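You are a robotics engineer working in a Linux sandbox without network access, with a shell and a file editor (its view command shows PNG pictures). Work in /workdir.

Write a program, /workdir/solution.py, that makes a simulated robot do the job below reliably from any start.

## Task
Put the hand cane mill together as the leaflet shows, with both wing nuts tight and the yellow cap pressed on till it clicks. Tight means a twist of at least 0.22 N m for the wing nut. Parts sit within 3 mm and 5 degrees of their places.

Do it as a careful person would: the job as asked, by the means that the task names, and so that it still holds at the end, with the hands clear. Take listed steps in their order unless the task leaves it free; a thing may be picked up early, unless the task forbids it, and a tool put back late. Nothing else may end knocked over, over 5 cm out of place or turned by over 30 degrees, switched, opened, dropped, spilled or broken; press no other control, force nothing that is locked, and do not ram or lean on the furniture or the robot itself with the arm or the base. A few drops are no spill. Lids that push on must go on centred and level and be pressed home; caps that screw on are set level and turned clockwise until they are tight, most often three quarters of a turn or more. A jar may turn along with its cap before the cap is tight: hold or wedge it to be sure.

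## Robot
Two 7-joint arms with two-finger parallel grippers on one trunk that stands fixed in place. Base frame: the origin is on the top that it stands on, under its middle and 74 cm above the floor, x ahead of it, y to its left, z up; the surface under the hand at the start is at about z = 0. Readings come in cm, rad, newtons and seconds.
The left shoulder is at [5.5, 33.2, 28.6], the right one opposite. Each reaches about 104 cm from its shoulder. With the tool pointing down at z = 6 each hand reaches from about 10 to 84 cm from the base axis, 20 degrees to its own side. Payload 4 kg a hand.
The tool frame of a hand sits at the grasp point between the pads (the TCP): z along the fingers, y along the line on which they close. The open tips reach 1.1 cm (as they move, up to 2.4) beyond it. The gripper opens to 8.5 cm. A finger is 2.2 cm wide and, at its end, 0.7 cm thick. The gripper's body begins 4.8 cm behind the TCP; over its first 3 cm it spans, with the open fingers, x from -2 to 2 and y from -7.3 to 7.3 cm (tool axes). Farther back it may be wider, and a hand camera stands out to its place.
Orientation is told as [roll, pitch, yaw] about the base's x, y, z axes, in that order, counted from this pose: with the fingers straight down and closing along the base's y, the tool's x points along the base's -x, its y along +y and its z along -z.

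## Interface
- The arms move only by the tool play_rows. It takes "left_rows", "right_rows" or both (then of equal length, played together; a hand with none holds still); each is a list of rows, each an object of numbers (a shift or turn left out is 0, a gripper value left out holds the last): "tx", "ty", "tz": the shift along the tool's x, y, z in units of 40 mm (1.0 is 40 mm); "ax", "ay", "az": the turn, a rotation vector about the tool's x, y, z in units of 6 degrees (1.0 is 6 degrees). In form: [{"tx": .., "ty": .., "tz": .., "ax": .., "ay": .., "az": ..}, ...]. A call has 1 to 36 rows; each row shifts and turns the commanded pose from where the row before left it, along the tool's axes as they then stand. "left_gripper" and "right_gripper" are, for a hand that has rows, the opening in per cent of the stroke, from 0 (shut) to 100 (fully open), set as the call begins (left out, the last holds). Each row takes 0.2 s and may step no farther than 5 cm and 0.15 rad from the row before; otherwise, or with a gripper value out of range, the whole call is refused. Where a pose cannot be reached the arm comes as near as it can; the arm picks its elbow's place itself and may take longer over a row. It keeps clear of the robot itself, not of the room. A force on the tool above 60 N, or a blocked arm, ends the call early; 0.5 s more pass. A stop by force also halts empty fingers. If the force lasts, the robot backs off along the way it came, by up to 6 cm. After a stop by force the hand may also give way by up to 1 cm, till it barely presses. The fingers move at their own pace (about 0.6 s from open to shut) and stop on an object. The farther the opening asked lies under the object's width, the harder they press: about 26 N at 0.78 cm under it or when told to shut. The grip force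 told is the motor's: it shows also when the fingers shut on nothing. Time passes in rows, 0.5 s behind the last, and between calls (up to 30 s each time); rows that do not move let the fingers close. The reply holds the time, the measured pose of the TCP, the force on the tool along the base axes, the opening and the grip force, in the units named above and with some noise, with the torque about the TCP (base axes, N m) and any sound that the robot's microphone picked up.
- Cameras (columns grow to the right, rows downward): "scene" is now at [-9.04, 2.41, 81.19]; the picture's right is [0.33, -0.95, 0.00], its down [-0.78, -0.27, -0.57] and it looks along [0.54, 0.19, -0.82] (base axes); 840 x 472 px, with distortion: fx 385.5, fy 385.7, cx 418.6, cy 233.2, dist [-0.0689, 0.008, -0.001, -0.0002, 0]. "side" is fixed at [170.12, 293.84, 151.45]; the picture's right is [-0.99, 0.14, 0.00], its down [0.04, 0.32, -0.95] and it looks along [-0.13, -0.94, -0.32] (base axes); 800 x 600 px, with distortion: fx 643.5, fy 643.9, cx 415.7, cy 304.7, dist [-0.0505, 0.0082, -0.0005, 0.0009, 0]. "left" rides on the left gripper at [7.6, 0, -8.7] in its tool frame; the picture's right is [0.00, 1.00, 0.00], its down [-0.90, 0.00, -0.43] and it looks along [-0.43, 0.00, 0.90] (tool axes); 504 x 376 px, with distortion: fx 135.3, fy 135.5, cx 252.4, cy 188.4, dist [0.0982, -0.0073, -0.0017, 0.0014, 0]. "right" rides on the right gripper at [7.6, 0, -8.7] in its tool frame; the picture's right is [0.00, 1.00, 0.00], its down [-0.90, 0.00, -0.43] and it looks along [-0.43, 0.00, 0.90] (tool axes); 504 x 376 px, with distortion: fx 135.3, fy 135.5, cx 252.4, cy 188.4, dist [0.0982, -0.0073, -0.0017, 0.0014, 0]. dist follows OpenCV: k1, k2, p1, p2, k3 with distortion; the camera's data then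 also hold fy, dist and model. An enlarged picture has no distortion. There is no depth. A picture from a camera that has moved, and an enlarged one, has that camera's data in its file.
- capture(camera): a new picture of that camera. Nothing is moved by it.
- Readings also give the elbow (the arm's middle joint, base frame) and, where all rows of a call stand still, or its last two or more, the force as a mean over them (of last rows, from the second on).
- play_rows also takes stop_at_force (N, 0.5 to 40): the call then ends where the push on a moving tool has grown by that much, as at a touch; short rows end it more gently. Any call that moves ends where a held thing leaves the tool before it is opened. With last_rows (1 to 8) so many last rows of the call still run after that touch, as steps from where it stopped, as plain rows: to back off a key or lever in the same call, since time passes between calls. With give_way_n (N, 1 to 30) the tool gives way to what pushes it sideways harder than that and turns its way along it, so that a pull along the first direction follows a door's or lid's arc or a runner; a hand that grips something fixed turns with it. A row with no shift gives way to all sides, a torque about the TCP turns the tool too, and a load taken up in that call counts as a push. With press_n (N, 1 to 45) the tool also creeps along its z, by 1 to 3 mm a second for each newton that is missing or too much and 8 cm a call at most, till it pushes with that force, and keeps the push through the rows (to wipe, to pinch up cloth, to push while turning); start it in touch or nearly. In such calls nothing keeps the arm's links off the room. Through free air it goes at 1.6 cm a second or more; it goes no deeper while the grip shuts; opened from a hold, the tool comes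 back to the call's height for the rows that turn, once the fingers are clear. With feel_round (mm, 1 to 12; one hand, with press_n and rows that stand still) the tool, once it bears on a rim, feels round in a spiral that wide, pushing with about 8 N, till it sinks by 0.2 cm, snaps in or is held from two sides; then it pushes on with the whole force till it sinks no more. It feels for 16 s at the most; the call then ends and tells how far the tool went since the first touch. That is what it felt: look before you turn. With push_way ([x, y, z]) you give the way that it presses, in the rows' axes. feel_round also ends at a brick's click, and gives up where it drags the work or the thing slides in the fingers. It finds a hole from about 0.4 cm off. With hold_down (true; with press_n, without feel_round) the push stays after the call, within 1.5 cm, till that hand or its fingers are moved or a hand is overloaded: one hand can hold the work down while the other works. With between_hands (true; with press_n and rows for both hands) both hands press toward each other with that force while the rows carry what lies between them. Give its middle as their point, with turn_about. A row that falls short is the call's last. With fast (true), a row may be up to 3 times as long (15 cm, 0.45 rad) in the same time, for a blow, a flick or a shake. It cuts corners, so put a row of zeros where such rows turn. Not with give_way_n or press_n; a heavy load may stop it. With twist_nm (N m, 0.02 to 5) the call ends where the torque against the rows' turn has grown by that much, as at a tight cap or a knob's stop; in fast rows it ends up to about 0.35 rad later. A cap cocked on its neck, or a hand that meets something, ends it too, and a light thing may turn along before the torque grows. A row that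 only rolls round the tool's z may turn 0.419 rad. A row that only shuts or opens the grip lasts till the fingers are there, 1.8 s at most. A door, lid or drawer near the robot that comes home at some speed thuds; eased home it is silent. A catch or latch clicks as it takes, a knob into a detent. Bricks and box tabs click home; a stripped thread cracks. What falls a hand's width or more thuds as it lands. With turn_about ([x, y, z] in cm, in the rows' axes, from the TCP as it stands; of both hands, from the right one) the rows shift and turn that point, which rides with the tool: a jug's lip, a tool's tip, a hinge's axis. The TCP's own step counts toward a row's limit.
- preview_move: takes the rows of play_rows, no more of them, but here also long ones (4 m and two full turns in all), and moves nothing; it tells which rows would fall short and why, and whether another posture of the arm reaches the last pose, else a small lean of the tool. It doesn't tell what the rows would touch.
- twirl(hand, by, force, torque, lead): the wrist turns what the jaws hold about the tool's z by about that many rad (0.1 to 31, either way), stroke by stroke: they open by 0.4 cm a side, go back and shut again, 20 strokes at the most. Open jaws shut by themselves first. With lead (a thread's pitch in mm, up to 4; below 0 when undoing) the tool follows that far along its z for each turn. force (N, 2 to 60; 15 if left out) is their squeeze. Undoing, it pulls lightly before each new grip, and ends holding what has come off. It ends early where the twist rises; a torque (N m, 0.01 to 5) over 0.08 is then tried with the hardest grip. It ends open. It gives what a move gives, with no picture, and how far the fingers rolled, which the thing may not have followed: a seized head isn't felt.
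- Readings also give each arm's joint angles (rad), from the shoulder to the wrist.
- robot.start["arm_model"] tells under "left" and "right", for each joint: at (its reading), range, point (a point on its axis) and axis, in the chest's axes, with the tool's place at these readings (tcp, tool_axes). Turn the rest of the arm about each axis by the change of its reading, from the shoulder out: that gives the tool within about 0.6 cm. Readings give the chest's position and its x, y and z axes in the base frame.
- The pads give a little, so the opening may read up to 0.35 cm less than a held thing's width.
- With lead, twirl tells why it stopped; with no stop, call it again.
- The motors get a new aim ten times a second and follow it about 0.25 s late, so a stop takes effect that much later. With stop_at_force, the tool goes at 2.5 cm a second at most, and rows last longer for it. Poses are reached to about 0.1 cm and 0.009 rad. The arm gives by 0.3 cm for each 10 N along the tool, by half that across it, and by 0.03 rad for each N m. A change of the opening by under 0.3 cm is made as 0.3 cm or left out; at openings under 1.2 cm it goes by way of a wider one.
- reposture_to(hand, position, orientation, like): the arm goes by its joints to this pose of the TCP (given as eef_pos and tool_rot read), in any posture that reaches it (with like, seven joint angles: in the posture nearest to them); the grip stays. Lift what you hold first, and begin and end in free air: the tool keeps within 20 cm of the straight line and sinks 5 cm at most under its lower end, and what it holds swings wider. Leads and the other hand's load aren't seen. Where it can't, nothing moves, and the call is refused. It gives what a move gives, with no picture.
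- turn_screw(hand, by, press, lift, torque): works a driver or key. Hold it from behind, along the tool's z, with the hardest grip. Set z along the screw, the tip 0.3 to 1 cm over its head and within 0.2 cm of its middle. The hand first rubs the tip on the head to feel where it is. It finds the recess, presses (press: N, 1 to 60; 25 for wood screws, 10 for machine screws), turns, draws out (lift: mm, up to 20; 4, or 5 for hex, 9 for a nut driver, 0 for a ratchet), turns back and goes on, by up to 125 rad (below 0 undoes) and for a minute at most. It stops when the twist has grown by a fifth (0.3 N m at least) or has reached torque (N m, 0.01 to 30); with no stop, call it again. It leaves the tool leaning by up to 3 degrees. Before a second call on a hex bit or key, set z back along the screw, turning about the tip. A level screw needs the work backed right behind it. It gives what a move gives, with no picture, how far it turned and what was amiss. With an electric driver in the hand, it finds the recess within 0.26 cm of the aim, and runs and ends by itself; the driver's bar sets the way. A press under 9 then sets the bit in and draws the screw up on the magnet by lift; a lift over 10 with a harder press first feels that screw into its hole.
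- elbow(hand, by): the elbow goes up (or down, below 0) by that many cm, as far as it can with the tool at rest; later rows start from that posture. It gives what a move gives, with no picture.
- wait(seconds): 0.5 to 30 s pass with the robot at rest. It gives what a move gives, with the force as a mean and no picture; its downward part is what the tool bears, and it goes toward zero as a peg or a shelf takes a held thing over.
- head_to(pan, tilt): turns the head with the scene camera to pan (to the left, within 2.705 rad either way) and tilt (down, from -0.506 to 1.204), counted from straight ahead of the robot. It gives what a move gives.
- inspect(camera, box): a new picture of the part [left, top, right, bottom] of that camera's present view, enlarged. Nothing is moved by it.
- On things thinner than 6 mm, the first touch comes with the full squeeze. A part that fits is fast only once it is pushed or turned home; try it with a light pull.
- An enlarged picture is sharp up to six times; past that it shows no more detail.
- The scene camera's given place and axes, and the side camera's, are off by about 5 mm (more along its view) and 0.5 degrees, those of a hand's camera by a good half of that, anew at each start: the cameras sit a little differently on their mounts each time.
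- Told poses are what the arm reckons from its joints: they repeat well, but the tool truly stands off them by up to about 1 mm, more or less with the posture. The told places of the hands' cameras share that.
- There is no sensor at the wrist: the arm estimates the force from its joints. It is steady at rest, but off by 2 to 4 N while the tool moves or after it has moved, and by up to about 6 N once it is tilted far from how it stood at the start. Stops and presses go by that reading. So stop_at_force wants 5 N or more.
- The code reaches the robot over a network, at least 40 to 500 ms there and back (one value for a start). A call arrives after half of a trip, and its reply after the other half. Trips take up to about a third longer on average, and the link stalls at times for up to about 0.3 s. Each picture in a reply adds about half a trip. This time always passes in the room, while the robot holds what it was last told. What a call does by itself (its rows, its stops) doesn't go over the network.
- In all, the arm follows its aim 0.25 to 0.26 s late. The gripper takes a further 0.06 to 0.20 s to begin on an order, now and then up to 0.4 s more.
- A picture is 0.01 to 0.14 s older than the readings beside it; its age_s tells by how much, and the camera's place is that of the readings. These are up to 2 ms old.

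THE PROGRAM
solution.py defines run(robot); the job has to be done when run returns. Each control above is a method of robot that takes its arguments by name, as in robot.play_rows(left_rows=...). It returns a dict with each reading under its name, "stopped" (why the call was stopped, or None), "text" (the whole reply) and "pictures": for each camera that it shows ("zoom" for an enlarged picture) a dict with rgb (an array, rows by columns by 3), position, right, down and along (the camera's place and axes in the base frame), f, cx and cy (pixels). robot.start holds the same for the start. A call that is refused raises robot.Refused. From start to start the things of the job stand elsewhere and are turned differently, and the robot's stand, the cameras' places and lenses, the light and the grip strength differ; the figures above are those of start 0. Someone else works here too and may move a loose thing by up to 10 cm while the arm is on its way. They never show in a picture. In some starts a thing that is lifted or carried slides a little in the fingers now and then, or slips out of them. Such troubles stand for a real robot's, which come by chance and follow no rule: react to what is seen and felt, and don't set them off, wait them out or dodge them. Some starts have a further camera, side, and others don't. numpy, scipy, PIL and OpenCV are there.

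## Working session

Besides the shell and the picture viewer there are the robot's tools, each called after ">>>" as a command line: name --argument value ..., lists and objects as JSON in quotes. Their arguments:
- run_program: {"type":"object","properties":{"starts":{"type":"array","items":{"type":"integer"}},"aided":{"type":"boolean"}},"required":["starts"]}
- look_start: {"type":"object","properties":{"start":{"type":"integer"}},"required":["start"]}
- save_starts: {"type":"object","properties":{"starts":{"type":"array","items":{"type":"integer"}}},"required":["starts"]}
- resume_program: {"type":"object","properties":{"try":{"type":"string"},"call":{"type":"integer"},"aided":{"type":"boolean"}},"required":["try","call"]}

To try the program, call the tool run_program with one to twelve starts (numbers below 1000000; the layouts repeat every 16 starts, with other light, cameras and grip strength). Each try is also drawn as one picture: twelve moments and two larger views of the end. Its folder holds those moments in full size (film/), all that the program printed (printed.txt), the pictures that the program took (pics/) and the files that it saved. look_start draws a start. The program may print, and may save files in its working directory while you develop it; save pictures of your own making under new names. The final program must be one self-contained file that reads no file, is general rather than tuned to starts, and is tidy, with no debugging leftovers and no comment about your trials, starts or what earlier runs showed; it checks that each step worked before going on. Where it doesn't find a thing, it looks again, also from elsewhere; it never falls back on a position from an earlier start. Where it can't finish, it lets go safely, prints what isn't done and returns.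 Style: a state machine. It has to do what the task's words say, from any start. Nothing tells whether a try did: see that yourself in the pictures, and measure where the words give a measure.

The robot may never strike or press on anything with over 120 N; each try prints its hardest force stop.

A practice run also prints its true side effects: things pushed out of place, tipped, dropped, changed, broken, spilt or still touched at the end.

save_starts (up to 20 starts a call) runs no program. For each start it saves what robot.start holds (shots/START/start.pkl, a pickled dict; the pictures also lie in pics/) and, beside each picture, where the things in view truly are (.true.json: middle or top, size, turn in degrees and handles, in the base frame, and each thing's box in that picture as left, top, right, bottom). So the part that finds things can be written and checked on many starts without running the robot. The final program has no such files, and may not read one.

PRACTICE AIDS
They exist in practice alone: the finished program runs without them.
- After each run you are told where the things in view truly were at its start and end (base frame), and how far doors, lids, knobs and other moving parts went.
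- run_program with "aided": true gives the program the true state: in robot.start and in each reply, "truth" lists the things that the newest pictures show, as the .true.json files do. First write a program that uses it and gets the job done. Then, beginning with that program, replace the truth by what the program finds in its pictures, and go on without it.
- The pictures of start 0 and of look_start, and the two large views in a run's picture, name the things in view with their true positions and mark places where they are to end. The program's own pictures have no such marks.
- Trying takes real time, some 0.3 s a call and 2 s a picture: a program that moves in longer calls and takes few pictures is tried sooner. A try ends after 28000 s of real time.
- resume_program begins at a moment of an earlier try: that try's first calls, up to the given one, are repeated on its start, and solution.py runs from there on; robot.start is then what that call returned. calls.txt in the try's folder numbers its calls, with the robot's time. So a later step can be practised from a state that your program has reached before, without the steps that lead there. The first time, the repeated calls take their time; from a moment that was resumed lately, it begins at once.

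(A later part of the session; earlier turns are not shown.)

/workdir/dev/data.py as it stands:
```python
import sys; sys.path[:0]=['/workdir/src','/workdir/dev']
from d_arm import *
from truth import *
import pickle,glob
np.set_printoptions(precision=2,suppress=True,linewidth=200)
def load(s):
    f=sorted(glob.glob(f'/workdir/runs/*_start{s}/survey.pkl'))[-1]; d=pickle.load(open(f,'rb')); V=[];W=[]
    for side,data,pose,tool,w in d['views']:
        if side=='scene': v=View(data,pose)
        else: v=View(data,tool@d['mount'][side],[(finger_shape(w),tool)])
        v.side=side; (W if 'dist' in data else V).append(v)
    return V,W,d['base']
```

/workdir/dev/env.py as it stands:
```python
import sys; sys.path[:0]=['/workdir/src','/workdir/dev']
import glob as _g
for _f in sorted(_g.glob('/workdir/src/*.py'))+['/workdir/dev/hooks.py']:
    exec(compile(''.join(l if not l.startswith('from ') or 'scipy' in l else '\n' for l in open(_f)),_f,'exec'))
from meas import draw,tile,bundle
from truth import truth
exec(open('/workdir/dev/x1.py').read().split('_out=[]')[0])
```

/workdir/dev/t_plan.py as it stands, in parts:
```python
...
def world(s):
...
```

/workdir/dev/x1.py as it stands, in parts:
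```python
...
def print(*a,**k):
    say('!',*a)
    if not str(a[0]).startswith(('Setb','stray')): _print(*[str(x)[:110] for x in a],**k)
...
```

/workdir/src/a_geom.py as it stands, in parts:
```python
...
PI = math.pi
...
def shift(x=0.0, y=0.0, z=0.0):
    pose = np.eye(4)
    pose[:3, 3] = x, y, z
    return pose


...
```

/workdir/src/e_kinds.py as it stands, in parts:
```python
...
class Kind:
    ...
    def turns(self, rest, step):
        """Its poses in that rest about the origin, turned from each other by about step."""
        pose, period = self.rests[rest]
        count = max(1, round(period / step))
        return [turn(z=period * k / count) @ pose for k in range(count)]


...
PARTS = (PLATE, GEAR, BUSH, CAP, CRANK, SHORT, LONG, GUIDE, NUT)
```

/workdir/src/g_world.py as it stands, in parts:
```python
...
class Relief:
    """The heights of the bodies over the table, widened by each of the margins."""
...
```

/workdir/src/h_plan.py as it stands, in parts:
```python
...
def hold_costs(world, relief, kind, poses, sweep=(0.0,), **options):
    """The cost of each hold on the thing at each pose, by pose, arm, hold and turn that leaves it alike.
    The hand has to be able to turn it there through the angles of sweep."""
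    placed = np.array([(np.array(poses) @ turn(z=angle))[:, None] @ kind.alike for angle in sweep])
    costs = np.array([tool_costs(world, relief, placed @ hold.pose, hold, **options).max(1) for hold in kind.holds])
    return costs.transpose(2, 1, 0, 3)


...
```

```bash
cd /workdir && cat src/c_shapes.py src/d_arm.py; sed -n 150,160p src/a_geom.py
```

```text
from b_vision import *  # DEV


# ----------------------------------------------------------------------------------------------
# The shapes of the mill's parts and of the hand. A part's origin is under its middle or its bore.
# ----------------------------------------------------------------------------------------------
PITCH = 5.5  # from one roller to the next
POST = 12.5  # from the middle roller to a post
BOSS_TOP, POST_TOP, STUD_TOP = 4.6, 14.2, 17.0
POCKET = (-2.75, -4.5)
POCKET_FLOOR = 3.2
NECK, FLANGE = 1.3, 1.2  # the heights of a bush's two steps
STUB, SHORT_HEX, LONG_HEX = 2.0, 15.4, 17.8  # where a roller's body begins and its hexagon ends
PLATE_THICKNESS = 1.4
RACK_TOP, RACK_HOLES = 2.7, (-8.5, 0.0, 8.5)
GEAR_HEIGHT, HUB_HEIGHT = 2.4, 2.15


def rectangle(x, y, z, middle=(0.0, 0.0)):
    return [(middle[0] + a * x, middle[1] + b * y, z) for a, b in ((1, 1), (1, -1), (-1, -1), (-1, 1))]


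def base_shape():
    """x runs along the rollers toward the spout's end, y away from the guide's pocket."""
    shape = Shape().box((-14.9, 14.9), (-7.06, 5.36), (0, 3.7), False).box((-8.5, 8.5), (-2.2, 2.2), (0, BOSS_TOP), False)
    shape.box((-5.73, 0.23), (-6.08, -2.92), (0, BOSS_TOP), False)
    shape.box((-17.8, 17.8), (-2.2, 0.5), (0, 1.2), False).box((9.2, 10.8), (-9.3, -7), (0, 2.6), False)  # lugs and spout
    shape.outline(rectangle(8.5, 2.2, BOSS_TOP), UP).outline(rectangle(14.9, 6.21, 3.8, (0, -0.85)), UP)
    shape.outline(rectangle(2.55, 1.15, BOSS_TOP, POCKET), UP).outline(rectangle(2.975, 1.575, BOSS_TOP, POCKET), UP)
    for x in (-PITCH, 0, PITCH):
        shape.outline(ring(1.03, BOSS_TOP, x=x), UP)
    for x in (-POST, POST):
        shape.lathe([(0.9, 4.0), (0.9, POST_TOP)], x=x)
        shape.lathe([(0.4, POST_TOP + 0.02), (0.4, STUD_TOP - 0.1), (0.3, STUD_TOP)], x=x)
    return shape


def bush_shape():
    shape = Shape().lathe([(0.9, 0), (1.0, 0.1), (1.0, NECK - 0.01)]).lathe([(1.6, NECK), (1.6, 2.4), (1.5, 2.5)])
    return shape.outline(ring(0.63, 2.5), UP).outline(ring(0.63, 0), -UP)


def roller_shape(long):
    """With its hexagon taken as round, since the way that it is turned is seldom known."""
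    top = LONG_HEX if long else SHORT_HEX
    shape = Shape().lathe([(0.5, 0), (0.6, 0.1), (0.6, STUB - 0.01)])
    shape.lathe([(2.5, STUB), (2.58, 2.15), (2.58, 9.85), (2.5, 10.0)], 32)
    shape.lathe([(0.6, 10.01), (0.6, 12.9)]).lathe([(0.55, 12.91), (0.55, top - 0.4), (0.385, top)])
    return shape.lathe([(0.4, top + 0.01), (0.4, 18.68), (0.28, 18.8)]) if long else shape


def plate_shape():
    shape = Shape().box((-14.5, 14.5), (-2.2, 2.2), (0, PLATE_THICKNESS))
    for x, radius in ((-POST, 0.44), (-PITCH, 1.03), (0, 1.03), (PITCH, 1.03), (POST, 0.44)):
        shape.outline(ring(radius, PLATE_THICKNESS, x=x), UP).outline(ring(radius, 0, x=x), -UP)
    return shape


def nut_shape():
    shape = Shape().lathe([(0.88, 0), (0.8, 1.24)])
    wing = ((0.84, 0.3), (1.7, 0.54), (2.06, 1.83), (1.81, 2.5), (1.15, 2.45), (0.7, 1.35))
    for side in (-1, 1):
        shape.hull([(side * x, y, z) for x, z in wing for y in (-0.2, 0.2)])
    return shape.outline(ring(0.43, 0), -UP).outline(ring(0.43, 1.24), UP)


def gear_shape():
    shape = Shape().lathe([(2.54, 0), (2.54, 1.2)], 30, False).lathe([(1.3, 1.21), (1.3, 2.3), (1.2, GEAR_HEIGHT)])
    tooth = ((2.54, -0.068), (2.92, -0.031), (2.92, 0.031), (2.54, 0.068))
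    teeth = np.array([(radius * math.cos(angle + off), radius * math.sin(angle + off), 0)
                      for angle in (np.arange(30) + 0.5) * PI / 15 for radius, off in tooth])
    shape.outline(teeth + 1.2 * UP, UP).outline(teeth, -UP)
    return shape.outline(ring(0.6, GEAR_HEIGHT, 6), UP).outline(ring(0.6, 0, 6), -UP)


def crank_shape():
    shape = Shape().lathe([(1.3, 0), (1.3, HUB_HEIGHT)]).box((1.0, 12.2), (-0.85, 0.85), (1.3, 2.0))
    shape.lathe([(0.77, 2.01), (1.15, 3.4), (1.15, 7.0), (0.8, 7.8)], x=11.0).lathe([(0.8, 0), (0.8, 1.29)], 6, False, x=11.0)
    return shape.outline(ring(0.6, HUB_HEIGHT, 6), UP).outline(ring(0.6, 0, 6), -UP)


def cap_shape():
    return Shape().lathe([(1.25, 0), (1.25, 1.9), (0.95, 2.2)]).outline(ring(0.42, 0), -UP)


def guide_shape():
    shape = Shape().box((-2.5, 2.5), (-1.1, 1.1), (0, 9.0))
    for side in (-1, 1):
        shape.outline(apply(shift(0, side * 1.1, 6.45) @ turn(x=PI / 2), ring(1.5, 0)), (0, side, 0))
    return shape


def rack_shape():
    shape = Shape().box((-12, 12), (-4, 4), (0, RACK_TOP))
    for x in RACK_HOLES:
        shape.outline(ring(0.73, RACK_TOP, x=x), UP)
    return shape


def leaflet_shape():
    """The sheet on its stand, in strips. It leans back along x."""
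    profile = np.linspace((0, 0.5), (15, 26.5), 6)
    shape = Shape()
    for strip in zip(profile, profile[1:]):
        shape.hull([(x + back, y, z) for x, z in strip for y in (-21, 21) for back in (0, 0.2)], False)
    for side in (-1, 1):
        shape.outline([(0, -21, 0.5), (0, 21, 0.5), (15, 21, 26.5), (15, -21, 26.5)], side * unit((-26, 0, 15)))
    return shape


def tip_reach(width):
    """How far beyond the TCP the finger tips stand at this opening."""
    return math.sqrt(5.715 ** 2 - (width / 2 - 0.55) ** 2) - 3.28


@functools.lru_cache(64)
def finger_shape(width):
    """The fingers in the tool frame."""
    shape, tip, half = Shape(), tip_reach(width), width / 2
    face = [(side * 1.1, tip - 3.75) for side in (-1, 1)]
    face += [(side * 0.55 * (1 + math.cos(angle)), tip - 0.55 * (1 - math.sin(angle)))
             for side in (-1, 1) for angle in np.linspace(0, PI / 2, 4)]
    for side in (-1, 1):
        for layer in ((0.002, 0.15), (0.152, 0.65)):
            shape.hull([(x, side * (half + y), z) for x, z in face for y in layer])
        shape.box((-1.9, 1.9), (side * (half + 0.1), side * (half + 2.5)), (tip - 6, tip - 4.0), False)
        shape.box((-0.7, 0.7), (side * (half + 0.66), side * (half + 1.3)), (tip - 4, tip - 0.7), False)
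    return shape


def palm_shape():
    return Shape().box((-2, 2), (-3.8, 3.8), (-8.8, -4.8))


@functools.lru_cache(64)
def hand_shape(width):
    """The gripper behind its fingers, its camera and the wrist, in the tool frame."""
    tip, half = tip_reach(width), width / 2
    span = 6.5 + 0.1 * width
    links = ((half + 2.5, tip - 4.0), (half + 3.1, tip - 4.8), (span, -4.8), (span, -9.0), (half + 0.1, -9.0), (half + 0.1, tip - 4.0))
    shape = palm_shape().lathe([(3.8, -8.8), (4.7, -17), (4.7, -25), (6.5, -36)], 12)
    for side in (-1, 1):
        shape.hull([(x, side * y, z) for x in (-1.95, 1.95) for y, z in links])
    return shape.box((-5.4, 9.8), (-2, 2), (-12.4, -8.7)).box((0, 7.9), (-4.5, 4.5), (-18, -15))
from c_shapes import *  # DEV


# ----------------------------------------------------------------------------------------------
# The arms
# ----------------------------------------------------------------------------------------------
DOWN = np.diag([-1.0, 1.0, -1.0, 1.0])  # the tool's pose when its angles read zero
HALF_TURN = np.diag([-1.0, -1.0, 1.0, 1.0])
UPPER_ARM, FOREARM, WRIST_TO_TCP = 42.08, 31.43, 30.95
STROKE = 8.5
MAST_BERTH = 12.0  # how far the links keep from the axis of the mast that bears the head
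SHOULDER_BERTH = 11.5  # how far the hand's bulges keep from the axis of the other arm's shoulder
BULGES = np.array([(7.6, 0, -10.5, 1), (0, 3.5, -7, 1), (0, -3.5, -7, 1), (0, 0, -25, 1)]).T  # in the tool frame
PACE, TURN_PACE = 4.8, 0.145  # the longest row
MOUNT = shift(7.62, 0, -8.65) @ turn(y=-0.4445) @ turn(z=PI / 2)  # a hand's camera in its tool frame
# Postures are (azimuth, shoulder, elbow, forearm roll, wrist, hand roll), with the elbow up.
LOWEST = np.array([-2.7, -0.9, 0.35, -2.5, 0.3, -2.85])
HIGHEST = np.array([2.7, 1.75, 2.52, 2.5, 2.0, 2.85])


def lens_pixels(lens, pose, points):
    """Where points show in the whole picture of a camera with this lens data and pose."""
    local = apply(inverse(pose), points)
    flat = np.clip(local[:, :2] / np.maximum(local[:, 2:], 1e-3), -2, 2)
    square = (flat ** 2).sum(1, keepdims=True)
    bend = lens.get("dist", (0, 0))
    return flat * (1 + bend[0] * square + bend[1] * square ** 2) * lens["f"] + (lens["cx"], lens["cy"])


def box_around(lens, pose, points):
    """The part of a camera's picture that holds the points, shaped like the whole picture."""
    size = np.array(lens["rgb"].shape[1::-1], float)
    pixels = lens_pixels(lens, pose, points)
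    low, high = pixels.min(0), pixels.max(0)
    half = size / 2 * np.clip(((high - low) / size).max(), 1 / 6, 0.99)
    middle = np.clip((low + high) / 2, half, size - 1 - half)
    return [int(round(value)) for value in (*(middle - half), *(middle + half))]


class Link:
    """The robot, with its newest readings and the sounds that it has heard."""

    def __init__(self, robot):
        self.robot = robot
        self.readings = dict(robot.start)
        self.sounds = []

    def call(self, control, **arguments):
        reply = getattr(self.robot, control)(**arguments)
        self.readings.update(reply)
        self.sounds += [line for line in reply["text"].splitlines() if line.startswith("heard")]
        return reply


class Arm:
    """One arm with its gripper and its camera."""

    def __init__(self, link, side):
        self.link, self.side = link, side
        self.sign = 1 if side == "left" else -1
        start = link.robot.start
        joints = np.array(start["arm_model"][side]["point"])
        self.shoulder = start["chest position"] + np.array([*joints[0, :2], joints[1, 2]]) @ np.array(start["chest axes"])
        self.lens = start["pictures"][side]
        self.mount, self.mount_support = MOUNT, 0.0
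        self.parked = False

    def reading(self, name):
        return np.array(self.link.readings[f"{self.side}_{name}"], float)

    @property
    def pose(self):
        pose = shift(*self.reading("eef_pos"))
        pose[:3, :3] = Rotation.from_euler("xyz", self.reading("tool_rot")).as_matrix()
        return pose @ DOWN

    @property
    def width(self):
        return float(self.reading("grip_width"))

    def postures(self, poses):
        """The postures for a stack of tool poses, and by how much they stay within their limits."""
        wrist = poses[..., :3, 3] - WRIST_TO_TCP * poses[..., :3, 2] - self.shoulder
        azimuth, out = np.arctan2(wrist[..., 1], wrist[..., 0]), np.hypot(wrist[..., 0], wrist[..., 1])
        fold = ((wrist ** 2).sum(-1) - UPPER_ARM ** 2 - FOREARM ** 2) / (2 * UPPER_ARM * FOREARM)
        elbow = np.arccos(np.clip(fold, -1, 1))
        lean = np.arctan2(out, wrist[..., 2]) - np.arctan2(FOREARM * np.sin(elbow), UPPER_ARM + FOREARM * np.cos(elbow))
        c, s, dip_c, dip_s = np.cos(azimuth), np.sin(azimuth), np.cos(lean + elbow), np.sin(lean + elbow)
        forearm = np.stack([np.stack([c * dip_c, s * dip_c, -dip_s], -1), np.stack([-s, c, 0 * c], -1),
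                            np.stack([c * dip_s, s * dip_s, dip_c], -1)], -2)
        hand = forearm @ (poses @ HALF_TURN)[..., :3, :3]
        postures = np.stack([azimuth, lean, elbow, np.arctan2(hand[..., 1, 2], hand[..., 0, 2]),
                             np.arccos(np.clip(hand[..., 2, 2], -1, 1)), np.arctan2(hand[..., 2, 1], -hand[..., 2, 0])], -1)
        nearest = np.clip(-self.shoulder[0] * c - self.shoulder[1] * s, 0, out)
        off_mast = np.hypot(self.shoulder[0] + nearest * c, self.shoulder[1] + nearest * s) - MAST_BERTH
        bulges = poses[..., :2, :] @ BULGES - (self.shoulder[:2] * (1, -1))[:, None]
        off_shoulder = np.linalg.norm(bulges, axis=-2).min(-1) - SHOULDER_BERTH
        within = np.minimum(postures - LOWEST, HIGHEST - postures).min(-1)
        return postures, np.minimum.reduce([within, off_mast / 20, off_shoulder / 8])

    def pose_in(self, posture):
        azimuth, lean, elbow, forearm_roll, wrist, hand_roll = posture
        pose = shift(*self.shoulder) @ turn(z=azimuth) @ turn(y=lean) @ shift(z=UPPER_ARM) @ turn(y=elbow) @ shift(z=FOREARM)
        return pose @ turn(z=forearm_roll) @ turn(y=wrist) @ turn(z=hand_roll) @ shift(z=WRIST_TO_TCP) @ HALF_TURN

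    def over(self, azimuth, out, z):
        """The pose that points down at that place about the shoulder, with the camera on the far side."""
        return shift(*self.shoulder[:2], z) @ turn(z=azimuth) @ shift(x=out) @ turn(z=PI) @ DOWN

    def raised(self, pose, level):
        """The pose lifted straight up to that level, or as far as the arm reaches."""
        poses = np.array([shift(z=rise) @ pose for rise in np.linspace(0, max(0.0, level - pose[2, 3]), 13)])
        return poses[max(0, np.argmin([*(self.postures(poses)[1] > 0.08), False]) - 1)]

    def swing(self, start, goal, hump):
        """Poses a row apart on the joints' own way from start to goal, with the arm leant back by hump on the way."""
        first, last = self.postures(np.array([start, goal]))[0]
        roll = self.sign * self.reading("joint angles")[6]
        first[5] = roll + wrap(first[5] - roll)
        lean_back = hump * np.array([0, -1, 0, 0, 1, 0])
        count = 4
        while True:
            poses = [self.pose_in(first + (last - first) * t + lean_back * math.sin(PI * t)) for t in np.linspace(0, 1, count + 1)]
            steps = [inverse(one) @ other for one, other in zip(poses, poses[1:])]
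            longest = max(max(np.linalg.norm(step[:3, 3]) / PACE, np.linalg.norm(rotvec(step)) / TURN_PACE) for step in steps)
            if longest < 1:
                return [start, *poses[1:-1], goal]
            count = math.ceil(count * longest + 0.3)

    def rows_through(self, poses, pace):
        """The rows that lead from the present pose through the poses, none longer than pace."""
        rows, here = [], self.pose
        for pose in poses:
            way, twist = pose[:3, 3] - here[:3, 3], rotvec(inverse(here) @ pose)
            count = max(1, math.ceil(max(np.linalg.norm(way) / pace, np.linalg.norm(twist) / min(TURN_PACE, pace / 12))))
            for _ in range(count):
                step = here[:3, :3].T @ way / count
                values = [*step / 4.0, *np.degrees(twist / count) / 6.0]
                rows.append({name: round(float(value), 6) for name, value in zip(("tx", "ty", "tz", "ax", "ay", "az"), values)})
                here = here @ shift(*step) @ turn(*twist / count)
        return rows

    def follow(self, poses, pace=PACE, opening=None, **options):
        """Plays the rows through the poses. Gives the reason why they were stopped, if they were."""
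        rows = self.rows_through(poses, pace)
        if opening is not None:
            options[f"{self.side}_gripper"] = float(np.clip(opening / STROKE * 100, 0, 100))
        stopped = None
        while rows and not stopped:
            stopped = self.link.call("play_rows", **{f"{self.side}_rows": rows[:36]}, **options)["stopped"]
            rows = rows[36:]
        return stopped

    def grip(self, opening):
        self.follow([self.pose], opening=opening)

    def press(self, poses, **options):
        """Follows the poses with options that make the tool push straight down."""
        return self.follow(poses, push_way=(-self.pose[2, :3]).round(4).tolist(), **options)

    def circle(self, angles, point, sink=0.0, **options):
        """Turns the hand about the vertical through the point to each of the angles in turn, sinking on the way."""
        start, way = self.pose, [0.0]
        for angle in angles:
            way += list(np.linspace(way[-1], angle, math.ceil(abs(angle - way[-1]) / (0.98 * TURN_PACE)) + 1)[1:])
        poses = [moved(start, (0, 0, -depth, 0, 0, angle), shift(*point)) for angle, depth in zip(way, np.linspace(0, sink, len(way)))]
        return (self.press if "press_n" in options else self.follow)(poses[1:], **options)

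    def lift_elbow(self):
        """Brings the elbow back up, where it has sunk to one side on the way."""
        lean = self.postures(self.pose)[0][1]
        sunk = self.shoulder[2] + UPPER_ARM * math.cos(lean) - self.reading("elbow")[2]
        if sunk > 4.0:
            self.link.call("elbow", hand=self.side, by=round(float(sunk), 1))
            say(self.link.n, "elbow", round(sunk, 1), self.reading("elbow"), self.reading("joint angles"))  # DEV

    def untwist(self):
        """Brings the joints into the posture that the ways are planned for."""
        azimuth, lean, elbow, forearm_roll, wrist, hand_roll = self.postures(self.pose)[0].tolist()
        like = [-self.sign * azimuth, lean, 0.0, elbow, self.sign * forearm_roll, wrist, self.sign * hand_roll]
        self.link.call("reposture_to", hand=self.side, position=self.reading("eef_pos").tolist(),
                       orientation=self.reading("tool_rot").tolist(), like=like)

    def strays_from(self, pose):
        off = inverse(pose) @ self.pose
        return np.linalg.norm(off[:3, 3]) > 1.0 or np.linalg.norm(rotvec(off)) > 0.05

    def look(self, points=None):
        """A picture from the hand's camera: the whole of it, or an enlarged part that holds the points."""
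        if points is None:
            data = self.link.call("capture", camera=self.side)["pictures"][self.side]
        else:
            data = self.link.call("inspect", camera=self.side, box=box_around(self.lens, self.pose @ MOUNT, points))["pictures"]["zoom"]
        return View(data, self.pose @ self.mount, [(finger_shape(round(self.width, 1)), self.pose), (palm_shape(), self.pose)])

    def calibrate(self):
        """Finds how the camera truly sits from where the half-open fingers show."""
        fingers = finger_shape(round(self.width, 2))
        view = self.look(apply(self.pose, [(x, y * (self.width / 2 + 1.8), z) for x, z in ((-1.6, 3), (1.6, -2)) for y in (-1, 1)]))
        view.screens, view.pose = [], MOUNT
        depths = [shift(*MOUNT[:3, 2] * depth) for depth in np.linspace(-1.0, 1.0, 9)]
        fits = [fit([view], fingers, pose, np.array([0.3] * 3 + [0.004] * 3), (10, 6, 4, 3))
                for _, pose in search(view, fingers, depths, 0.8, MOUNT[:3, :2].T, keep=3)]
        support, pose = max(((edge_support([view], fingers, pose), pose) for pose in fits), key=lambda result: result[0])
        if support > max(0.5, self.mount_support):
            self.mount, self.mount_support = inverse(pose) @ MOUNT, support
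        edge = np.searchsorted(ends, at)
        points = a[edge] + along[edge] * (1 - (ends[edge] - at) / lengths[edge])[:, None]
        return points, unit(along[edge])


def around(points, reach):
    """The points, each shifted by reach along and against the three axes."""
    return (np.reshape(points, (-1, 1, 3)) + reach * np.vstack([np.eye(3), -np.eye(3)])).reshape(-1, 3)
```

```bash
cd /workdir && cat src/b_vision.py; cat dev/t_plan.py dev/sum.py dev/x1.py dev/res.sh
```

```text
from a_geom import *  # DEV


# ----------------------------------------------------------------------------------------------
# Pictures, and fitting shapes to their edges
# ----------------------------------------------------------------------------------------------
def camera_pose(data):
    pose = shift(*data["position"])
    axes = np.column_stack([data["right"], data["down"], data["along"]])
    pose[:3, :3] = Rotation.from_matrix(axes).as_matrix()
    return pose


class View:
    """A picture without distortion, with its camera's pose and the bodies that may stand in its way."""

    def __init__(self, data, pose, screens=()):
        self.rgb = data["rgb"]
        self.focal, self.middle = data["f"], np.array([data["cx"], data["cy"]])
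        if "dist" in data:
            lens = np.array([[self.focal, 0, data["cx"]], [0, self.focal, data["cy"]], [0, 0, 1]])
            self.rgb = cv2.undistort(self.rgb, lens, np.array(data["dist"], float))
        self.pose = pose
        self.screens = list(screens)
        self.size = np.array(self.rgb.shape[1::-1])
        self.smooth = cv2.GaussianBlur(self.rgb.astype(np.float32), (0, 0), 0.8)
        self.fields = {}

    @property
    def eye(self):
        return self.pose[:3, 3]

    def pixels(self, points):
        local = (np.asarray(points, float) - self.eye) @ self.pose[:3, :3]
        return self.middle + self.focal * local[..., :2] / np.maximum(local[..., 2:], 1e-3)

    def scale(self, point):
        """Pixels to a cm at that point."""
        return self.focal / max((point - self.eye) @ self.pose[:3, 2], 3.0)

    def rays(self, pixels):
        flat = (np.asarray(pixels, float) - self.middle) / self.focal
        return np.concatenate([flat, np.ones_like(flat[..., :1])], -1) @ self.pose[:3, :3].T

    def on_level(self, pixels, z):
        rays = self.rays(pixels)
        return self.eye + rays * ((z - self.eye[2]) / np.minimum(rays[..., 2:], -1e-3))

    def holds(self, pixels, border=3):
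        return ((pixels > border) & (pixels < self.size - 1 - border)).all(-1)

    def sample(self, pixels, image=None):
        pixels = np.asarray(pixels, np.float32)
        return cv2.remap(self.smooth if image is None else image, pixels[..., 0], pixels[..., 1],
                         cv2.INTER_LINEAR, borderMode=cv2.BORDER_REPLICATE)

    def clear(self, points, screens=()):
        """Which points lie in the picture with nothing known in front of them."""
        free = self.holds(self.pixels(points))
        for shape, pose in [*self.screens, *screens]:
            back = inverse(pose)
            free[free] = ~shape.hides(apply(back, self.eye), apply(back, points[free]))
        return free

    def cover(self, shape, pose, border=0):
        """The pixels that the shape covers, with a border of so many pixels."""
        mask = np.zeros(self.size[::-1], np.uint8)
        for corners in shape.corners:
            pixels = np.clip(self.pixels(apply(pose, corners)), -5000, 5000)
            cv2.fillConvexPoly(mask, cv2.convexHull(np.round(pixels * 8).astype(np.int32)), 1, shift=3)
        return cv2.dilate(mask, np.ones((2 * border + 1,) * 2, np.uint8)) > 0

    def trace(self, shape, pose, spacing=4.0, screens=()):
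        """The shape's visible edge points in the base frame, their pixels and their normals there."""
        points, along = shape.seen_edges(apply(inverse(pose), self.eye), spacing / self.focal)
        points, along = apply(pose, points), along @ pose[:3, :3].T
        free = self.clear(points, [(shape, pose), *screens])
        points, along = points[free], along[free]
        pixels = self.pixels(points)
        tangents = unit(self.pixels(points + 0.01 * along) - pixels)
        return points, pixels, tangents[:, ::-1] * (1, -1)

    def edge_field(self, blur):
        """For each pixel, the way its colour changes as a doubled angle, as long as the edge is clear."""
        level = max(0, round(2 * math.log2(max(blur, 1.0))))
        if level not in self.fields:
            blur = 2 ** (level / 2)
            image = cv2.GaussianBlur(self.smooth, (0, 0), 0.45 * blur)
            across, down = (cv2.Sobel(image, cv2.CV_32F, k, 1 - k, scale=1 / 8) for k in (1, 0))
            field = np.dstack([(across ** 2 - down ** 2).sum(2), 2 * (across * down).sum(2)])
            floor = (2.5 + 0.03 * image.mean(2)) ** 2 / blur
            field /= (np.linalg.norm(field, axis=2) + floor)[..., None]
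            self.fields[level] = cv2.GaussianBlur(field, (0, 0), 0.7 * blur)
        return self.fields[level]

    def edges_across(self, pixels, normals, reach):
        """Where the colour changes along each normal: offsets in pixels, and how clearly (0 to 1).
        The slow changes of shadows and edges that run another way don't count."""
        steps = np.arange(-reach - 5, reach + 6)
        line = pixels[:, None] + steps[None, :, None] * normals[:, None]
        tangents = normals[:, None, ::-1] * (1, -1)
        left, middle, right = (self.sample(line + k * tangents) for k in (-2, 0, 2))
        colour = (left + middle + right) / 3
        change = np.linalg.norm(colour[:, 2:] - colour[:, :-2], axis=2) / 2
        before, at, after = change[:, 3:-5], change[:, 4:-4], change[:, 5:-3]
        peaks = (at >= before) & (at > after)
        offsets = steps[5:-5] + np.where(peaks, (after - before) / np.maximum(4 * at - 2 * before - 2 * after, 1e-6), 0)
        stray = 0.4 * np.minimum(change[:, :-8], change[:, 8:]) + 0.12 * np.linalg.norm(right - left, axis=2)[:, 5:-5]
        contrast = np.maximum(at - stray, 0) / (1.2 + 0.012 * colour[:, 5:-5].mean(2))
        return offsets, peaks * contrast ** 2 / (1 + contrast ** 2) * (1 + 0.15 * np.log1p(contrast))


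def settle(slopes, offsets, strengths, reach, stiffness, so_far):
    """The small change of parameters that draws the edge points onto the picture's edges.
    Neighbouring points err alike, so all together count as no more than 80."""
    change = np.zeros(slopes.shape[1])
    for spread in np.geomspace(reach / 2, max(0.7, reach / 6), 10):
        pull = strengths * np.exp(-0.5 * ((offsets - (slopes @ change)[:, None]) / spread) ** 2)
        total = pull.sum(1)
        weights = total / (total + 0.15) * min(1, 80 / len(total)) / spread ** 2
        aims = (pull * offsets).sum(1) / (total + 1e-9)
        normal = slopes.T @ (slopes * weights[:, None]) + np.diag(stiffness)
        change = np.linalg.solve(normal, slopes.T @ (weights * aims) - stiffness * so_far)
    return change


def moved(pose, change, frame):
    """The pose after a small shift and turn along the axes of frame, about its origin."""
    return frame @ shift(*change[:3]) @ turn(*change[3:]) @ inverse(frame) @ pose


def edge_slopes(view, points, pixels, normals, frame):
    """How far each edge point moves along its normal for each of the six changes in frame."""
    axes = frame[:3, :3].T
    motions = [*axes, *(np.cross(axis, points - frame[:3, 3]) for axis in axes)]
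    return np.column_stack([((view.pixels(points + 1e-4 * motion) - pixels) * normals).sum(1) for motion in motions]) * 1e4


def edge_hits(views, shape, pose, screens=()):
    """For each visible edge point of the shape, how well it lies on an edge of the picture (0 to 1)."""
    hits = [np.zeros(0)]
    for view in views:
        _, pixels, normals = view.trace(shape, pose, 3.0, screens)
        if len(pixels):
            offsets, strengths = view.edges_across(pixels, normals, 2)
            hits.append(np.minimum(1, strengths * np.exp(-0.5 * (offsets / 1.1) ** 2)).max(1))
    return np.concatenate(hits)


def edge_support(views, shape, pose, screens=()):
    """The share of the shape's visible edges that the pictures show. A few points count for less."""
    hits = edge_hits(views, shape, pose, screens)
    return float(hits.sum() / (len(hits) + 6))


def fit(views, shape, pose, doubt, reaches=(8, 4, 3), frame=None, screens=()):
    """Draws the shape onto the pictures' edges. doubt: how far off the pose may be, along and
    about the axes of frame (upright axes at the shape's origin if left out)."""
    frame = shift(*pose[:3, 3]) if frame is None else frame
    stiffness = 1 / np.maximum(doubt, 1e-6) ** 2
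    total = np.zeros(6)
    for reach in reaches:
        slopes, offsets, strengths = [], [], []
        for view in views:
            points, pixels, normals = view.trace(shape, pose, 3.0, screens)
            if len(points):
                slopes.append(edge_slopes(view, points, pixels, normals, frame))
                offset, strength = view.edges_across(pixels, normals, reach)
                offsets.append(offset)
                strengths.append(strength)
        if sum(map(len, slopes)) < 12:
            break
        change = settle(np.vstack(slopes), np.vstack(offsets), np.vstack(strengths), reach, stiffness, total)
        total += change
        pose = moved(pose, change, frame)
    return pose


def best_fit(view, shape, poses, doubt, frame, screens=(), trust=0.03):
    """The (support, pose) of the best of the fits that begin at the poses. The first is trusted a little more."""
    fits = [fit([view], shape, pose, doubt, (12, 8, 5, 3), frame, screens) for pose in poses]
    supports = np.array([edge_support([view], shape, pose, screens) for pose in fits])
    best = (supports + trust * (np.arange(len(fits)) == 0)).argmax()
    return supports[best], fits[best]


def search(view, shape, poses, span, axes=((1, 0, 0), (0, 1, 0)), keep=1, apart=0.0, screens=()):
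    """Tries the poses, each shifted by up to span along two axes; gives the best (score, pose) pairs
    that are turned by about so many rad apart."""
    axes = np.array(axes, float)
    scale = view.scale(poses[0][:3, 3])
    step = max(2.0 / scale, span / 9)
    line = np.arange(-round(span / step), round(span / step) + 1) * step
    grid = np.stack(np.meshgrid(line, line), -1).reshape(-1, 2)
    field = view.edge_field(step * scale / 2)
    spacing = max(3.0, shape.girth * scale / 45)
    results = []
    for pose in poses:
        points, pixels, normals = view.trace(shape, pose, spacing, screens)
        if len(points) < 12:
            continue
        motion = np.stack([view.pixels(points + axis) - view.pixels(points - axis) for axis in axes]) / 2
        tried = view.sample(pixels + np.tensordot(grid, motion, 1), field)
        doubled = np.c_[normals[:, 0] ** 2 - normals[:, 1] ** 2, 2 * normals[:, 0] * normals[:, 1]]
        scores = np.maximum((tried * doubled).sum(2), 0).sum(1) / (len(points) + 8)
        best = scores.argmax()
        results.append((float(scores[best]), shift(*grid[best] @ axes) @ pose))
    kept = []
    for score, pose in sorted(results, key=lambda result: -result[0]):
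        if len(kept) < keep and all(np.abs(pose - other)[:3, :3].max() >= apart for _, other in kept):
            kept.append((score, pose))
    return kept
exec(open('/workdir/dev/env.py').read())
import glob,time
class FR:
    def __init__(s,n): s.start=pickle.load(open(f'/workdir/shots/{n}/start.pkl','rb'))
def world(s):
    link=Link(FR(s)); W=World([Arm(link,'left'),Arm(link,'right')])
    f=[f for d in sorted(glob.glob('/workdir/runs/*_start*')) if int(d.split('start')[-1])%16==s for f in (glob.glob(d+'/world.pkl') or sorted(glob.glob(d+'/0[345]?_views.pkl'))[:1])]
    if not f: return None
    for t in restore(f[-1])[0]:
        if t.kind in(BASE,RACK,LEAFLET): setattr(W,t.kind.name,t)
        else: W.loose.append(t)
    if s==8:
        for t in W.loose:
            if t.kind is BUSH and t.rest==2: t.rest=0; t.pose=shift(44.22,8.34)
    W.note_top()
    return W
tilt=lambda T:round(math.degrees(math.acos(min(1,-T[2,2]))))
def simulate(W):
    job=Job.__new__(Job); job.world=W; job.early=0; out=[]; n=0; slow=0
    while len(W.seated)<len(SEATS):
        t0=time.time(); cost,leg,th=job.best_step(); seat=job.seat; n+=1; slow=max(slow,time.time()-t0)
        if not np.isfinite(cost) or n>45:
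            out.append(seat.kind.name+' FAIL'); n=0
            th=th or [t for t in W.loose if t.kind is seat.kind][0]
        elif leg.rest is not None or cost>2.5:
            out.append(f"{'*' if th.kind is not seat.kind else ''}{th.kind.name[:4]} {leg.arm.side[0]}{cost:.1f}{'D' if leg.dragged else ''}({tilt(th.pose@leg.grasp)}>{tilt(leg.end@leg.grasp)}{'' if leg.rest is None else 'r%d'%leg.rest})")
        if np.isfinite(cost) and leg.rest is not None and n: th.pose=leg.end; th.rest=leg.rest; continue
        W.loose.remove(th); th.pose=seat.poses(W)[0]; W.seated[seat]=th
    return f'{slow:.0f}s '+'; '.join(out)
if __name__=='__main__':
  for s in map(int,sys.argv[1:]):
    W=world(s)
    if W is not None: print(s,simulate(W),flush=True)
# sum.py run-number(s): one paragraph for each try: setbacks, retries and odd sits
import sys,glob,re
for n in sys.argv[1:]:
  for d in sorted(glob.glob(f'/workdir/runs/{n}*'),key=lambda d:int(d.split('start')[-1])):
    L=open(d+'/log.txt').read().splitlines(); out=[]; seat=None; last=''; clock=''
    for l in L:
        w=l.split()
        if not w: continue
        if w[0].isdigit(): last=w[0]
        add=lambda t: out.append(f'[{last} s{seat}] '+t)
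        if len(w)>1 and w[1]=='CHOOSE': seat=w[2]; clock=w[-1]
        elif w[0]=='!' and w[1]!='strayed': add(' '.join(w[1:]).replace('Setback: ','').replace('the ','')[:60])
        elif len(w)>1 and w[1]=='feel': add('feel>'+re.search(r'\[(.*)\]',l).group(1).split()[2])
        elif len(w)>1 and w[1]=='twisted': add('twisted')
        elif len(w)>3 and w[1]=='*' and not('snap' in l and seat=='17'): add(' '.join(w[3:])[:50])
        elif len(w)>2 and w[1]=='sits':
            v=[float(x) for x in re.search(r'\[(.*)\]',l).group(1).split()]
            if float(w[2])<0.5 or (max(map(abs,v[:3]))>0.3 and seat not in('11','12')): add('sits '+' '.join(w[2:6]))
        elif 'Error' in l: out.append(l[:100])
    print(d.split('/')[-1],f'calls {last} t{clock}:','; '.join(out)[:1300])
NOISE=0.0
def fmt(x):
    if isinstance(x,np.ndarray): return '['+' '.join(f'{v:.2f}'.replace('0.','.',1) if abs(v)<1 else f'{v:.1f}' for v in x)+']'
    return f'{x:.2f}' if isinstance(x,float) else str(x)
_out=[]
def say(*a):
    with open('log.txt','a') as f: f.write(' '.join(map(str,a))+'\n')
_print=print
def print(*a,**k):
    say('!',*a)
    if not str(a[0]).startswith(('Setb','stray')): _print(*[str(x)[:110] for x in a],**k)
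def log(rig,what,view,items,*values):
    say(rig.link.n,what,*map(fmt,values))
    if view is None: return
    im=cv2.resize(view.rgb,None,fx=1.5,fy=1.5,interpolation=cv2.INTER_CUBIC).copy()
    for shape,pose in items:
        _,px,_=view.trace(shape,pose,5.0,[o for o in items if o[0] is not shape])
        for u,v in (px+0.5)*1.5-0.5: cv2.circle(im,(int(round(u)),int(round(v))),1,(255,0,255),-1)
    cv2.imwrite(f'{rig.link.n:03d}_{what}.jpg',im[...,::-1])
    snapshot((view,items),f'{rig.link.n:03d}_{what}.pkl')
def save_job(job):
    s,job.setback=job.setback,None
    snapshot(job,f'job{job.rig.link.n:03d}.pkl',job.rig.link.robot); job.setback=s
def resume(path,robot):
    job=restore('/workdir/runs/'+path,robot); job.rig.link.readings.update(robot.start); return job
def guarded(f,robot):
    import traceback
    try: f(robot)
    except Exception as e: say(traceback.format_exc()); _print('CRASH',repr(e)[:200])
_run=run
def run(robot): guarded(_run,robot)
Link.n=0
#!/bin/bash
# dev/res.sh try call : build a solution that resumes the job snapshot
echo "JOB='$1/job$(printf %03d $2).pkl'" > /tmp/job.py; python3 /workdir/dev/build.py dev/hooks.py dev/x1.py /tmp/job.py dev/r.py
```

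```bash
cd /workdir && timeout 550 python3 dev/t_drop.py 1 4 cap cran wing gear cane 2>&1 | tail -30
```

```text
gear 0 FAIL(L7 s14 [9.8 9.3]) - - -
gear 1 D2 2 2 2
gear 2 FAIL(L12 s13 [3.7 16.5]) 2 2 0
cap 0 0 - - -
cap 1 FAIL(L10 s17 [25.4 7.3]) FAIL(L8 s17 [17.4 9.9]) FAIL(L10 s17 [29.4 7.7]) FAIL(L1 s17 [36.5 -4.3])
cap 2 FAIL(L12 s17 [25.7 3.2]) FAIL(L12 s17 [24.4 6.0]) FAIL(L2 s17 [22.3 -5.3]) FAIL(L1 s17 [30.2 -11.4])
crank 0 - - - -
crank 1 FAIL(L5 s16 [33.3 4.4]) FAIL(L12 s16 [35.9 -9.5]) FAIL(L11 s16 [18.5 -4.7]) FAIL(L4 s16 [40.4 9.3])
crank 2 FAIL(L2 s16 [25.9 -4.0]) FAIL(L14 s16 [32.3 -8.1]) FAIL(L2 s16 [22.2 -7.8]) FAIL(L7 s16 [22.7 -12.8])
cane  0 - - - -
cane  1 2 3 2 3
cane  2 0 D2 2 2
cane  3 3 0 - 3
wing  0 - 0 0 -
wing  1 10 0 D10 D10
wing  2 FAIL(L10 s11 [28.1 6.0]) FAIL(L2 s12 [25.8 -14.8]) FAIL(L1 s12 [13.7 -11.7]) FAIL(L9 s11 [45.3 1.2])
wing  3 30 FAIL(L13 s12 [21.9 -.21]) FAIL(L13 s11 [12.3 9.0]) FAIL(L12 s11 [34.7 -.13])
wing  4 40 0 0 FAIL(L7 s11 [33.0 1.7])
```

View /workdir/start0/pics/000_scene.png

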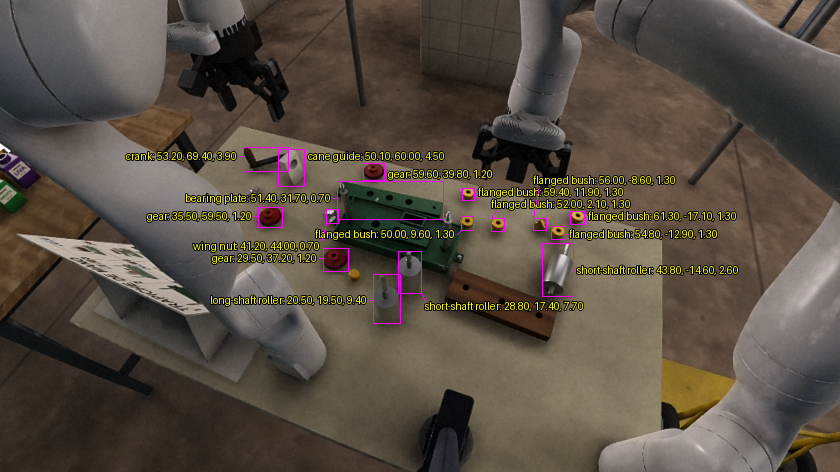

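```bash
cd /workdir && cat dev/t_holds.py; cat > dev/t_mat.py <<'E'
exec(open('/workdir/dev/t_plan.py').read().split("if __name__")[0])
W=world(1); W.loose=[]; R=Relief(W.robot)
for kind in [k for k in PARTS if k.name[:4] in sys.argv[1:]]:
    print(kind.name)
    M=np.array([hold_costs(W,R,kind,[shift(x,y)@p for x,y in((45,5),(35,-10),(55,20)) for p in kind.turns(r,PI/4)]).min((0,1,3)) for r in range(len(kind.rests))]).T
    for i,(h,m) in enumerate(zip(kind.holds,M)):
        print(' ',i,h.width,'fit' if h.fits else '   ',' '.join('  - ' if np.isinf(v) else f'{v:4.1f}' for v in m))
E
python3 dev/t_mat.py cap cran wing
```

```text
import sys; sys.path[:0]=['/workdir/dev']
from data import *
from e_kinds import *
for k in PARTS:
    out=[]
    for h in k.holds:
        P=np.vstack([hand_shape(h.width).cloud(.5),hand_shape(h.opening).cloud(.5),finger_shape(h.opening).cloud(.3)]); P=apply(h.pose,P)
        gap=min((P@s[:,:3].T+s[:,3]).max(1).min() for s in k.shape.solids)
        low=[]
        for r,(pose,per) in enumerate(k.rests):
            best=None
            for a in k.alike:
                T=pose@a@h.pose
                if abs(T[2,1])<.1:
                    z=min(apply(T,np.vstack(finger_shape(h.width).corners))[:,2].min(),apply(T,np.vstack(hand_shape(h.opening).corners))[:,2].min()-.5)
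                    best=z if best is None else max(best,z)
            low.append('-' if best is None or best<.15 else f'{best:.1f}')
        d=-h.pose[:3,2]
        out.append(f"w{h.width} t{math.degrees(math.acos(np.clip(d[2],-1,1)))*(1 if h.pose[2,0]>=-1e-9 else -1):.0f} gap{gap:.1f} [{' '.join(low)}]")
    print(k.name,'; '.join(out))
print(len(hand_shape(3.).cloud(1.3)),len(finger_shape(3.).cloud(.6)))
cap
  0 2.5 fit  0.0   -    - 
  1 2.5 fit  0.1   -    - 
  2 2.5 fit  0.1   -    - 
  3 2.5 fit  0.2   -    - 
  4 2.5 fit  0.2   -    - 
  5 2.5 fit   -   0.0   - 
  6 2.5 fit   -   0.1   - 
  7 2.5 fit   -   0.1   - 
  8 2.5 fit   -   0.2   - 
  9 2.5 fit   -   0.2   - 
  10 2.5 fit   -    -   0.3
  11 2.5 fit   -    -   0.3
  12 2.5 fit   -    -   0.0
  13 2.5 fit   -    -   0.0
crank
  0 1.7 fit  0.0   -    - 
  1 1.7 fit  0.1   -    - 
  2 1.7 fit  0.1   -    - 
  3 1.7 fit  0.3   -    - 
  4 1.7 fit  0.4   -    - 
  5 1.7 fit  0.4   -    - 
  6 2.3      1.3   -    - 
  7 2.3      1.3   -    - 
  8 2.3      1.3   -    - 
  9 2.3      1.3   -    - 
wing nut
  0 1.7 fit  0.0   -    -    -    - 
  1 1.7 fit  0.1   -    -    -    - 
  2 1.7 fit  0.1   -    -    -    - 
  3 1.7 fit  0.2   -    -    -    - 
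  4 1.7 fit  0.2   -    -    -    - 
  5 4.2       -   0.0   -    -    - 
  6 4.2       -   0.0   -    -    - 
  7 4.2       -   0.1   -    -    - 
  8 4.2       -   0.1   -    -    - 
  9 4.2       -   0.1   -    -    - 
  10 4.2       -   0.1   -    -    - 
  11 4.2       -   0.2   -    -    - 
  12 4.2       -   0.2   -    -    - 
  13 4.2       -   0.2   -    -    - 
  14 4.2       -   0.2   -    -    - 
  15 4.2       -   0.8   -    -    - 
  16 4.2       -   0.8   -    -    - 
  17 4.2      2.0  0.6   -    -    - 
  18 4.2       -   0.6   -    -    - 
  19 4.2       -    -    -    -    - 
  20 4.2      0.6   -    -    -    - 
  21 4.2       -    -   0.0   -    - 
  22 4.2       -    -   0.1   -    - 
  23 4.2       -    -   0.1   -    - 
  24 4.2       -    -   0.2   -    - 
  25 4.2       -    -   0.2   -    - 
  26 4.2       -    -   0.8   -    - 
  27 4.2       -    -   0.6   -    - 
  28 4.2       -    -    -    -    - 
  29 4.2       -    -    -   0.4   - 
  30 4.2       -    -    -   0.4   - 
  31 4.2       -    -    -   0.5   - 
  32 4.2       -    -    -   0.5   - 
  33 4.2       -    -    -   0.5   - 
  34 4.2       -    -    -   0.5   - 
  35 4.2       -    -    -   0.6   - 
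  36 4.2       -    -    -   0.6   - 
  37 4.2      1.2   -    -   0.6   - 
  38 4.2       -    -    -   0.6   - 
  39 4.2       -    -    -   1.2   - 
  40 4.2      0.6   -    -   1.2   - 
  41 4.2      0.8   -    -   2.0   - 
  42 4.2       -    -    -   2.0   - 
  43 4.2       -    -    -    -    - 
  44 4.2      0.5   -    -    -    - 
  45 4.2       -    -    -    -   0.4
  46 4.2       -    -    -    -   0.4
  47 4.2       -    -    -    -   0.5
  48 4.2       -    -    -    -   0.5
  49 4.2       -    -    -    -   0.5
  50 4.2       -    -    -    -   0.5
  51 4.2       -    -    -    -   0.6
  52 4.2       -    -    -    -   0.6
  53 4.2      1.3   -    -    -   0.6
  54 4.2       -    -    -    -   0.6
  55 4.2       -    -    -    -   1.2
  56 4.2      0.6   -    -    -   1.2
  57 4.2      0.8   -    -    -   2.0
  58 4.2       -    -    -    -   2.0
  59 4.2       -    -    -    -    - 
  60 4.2      0.5   -    -    -    - 
```

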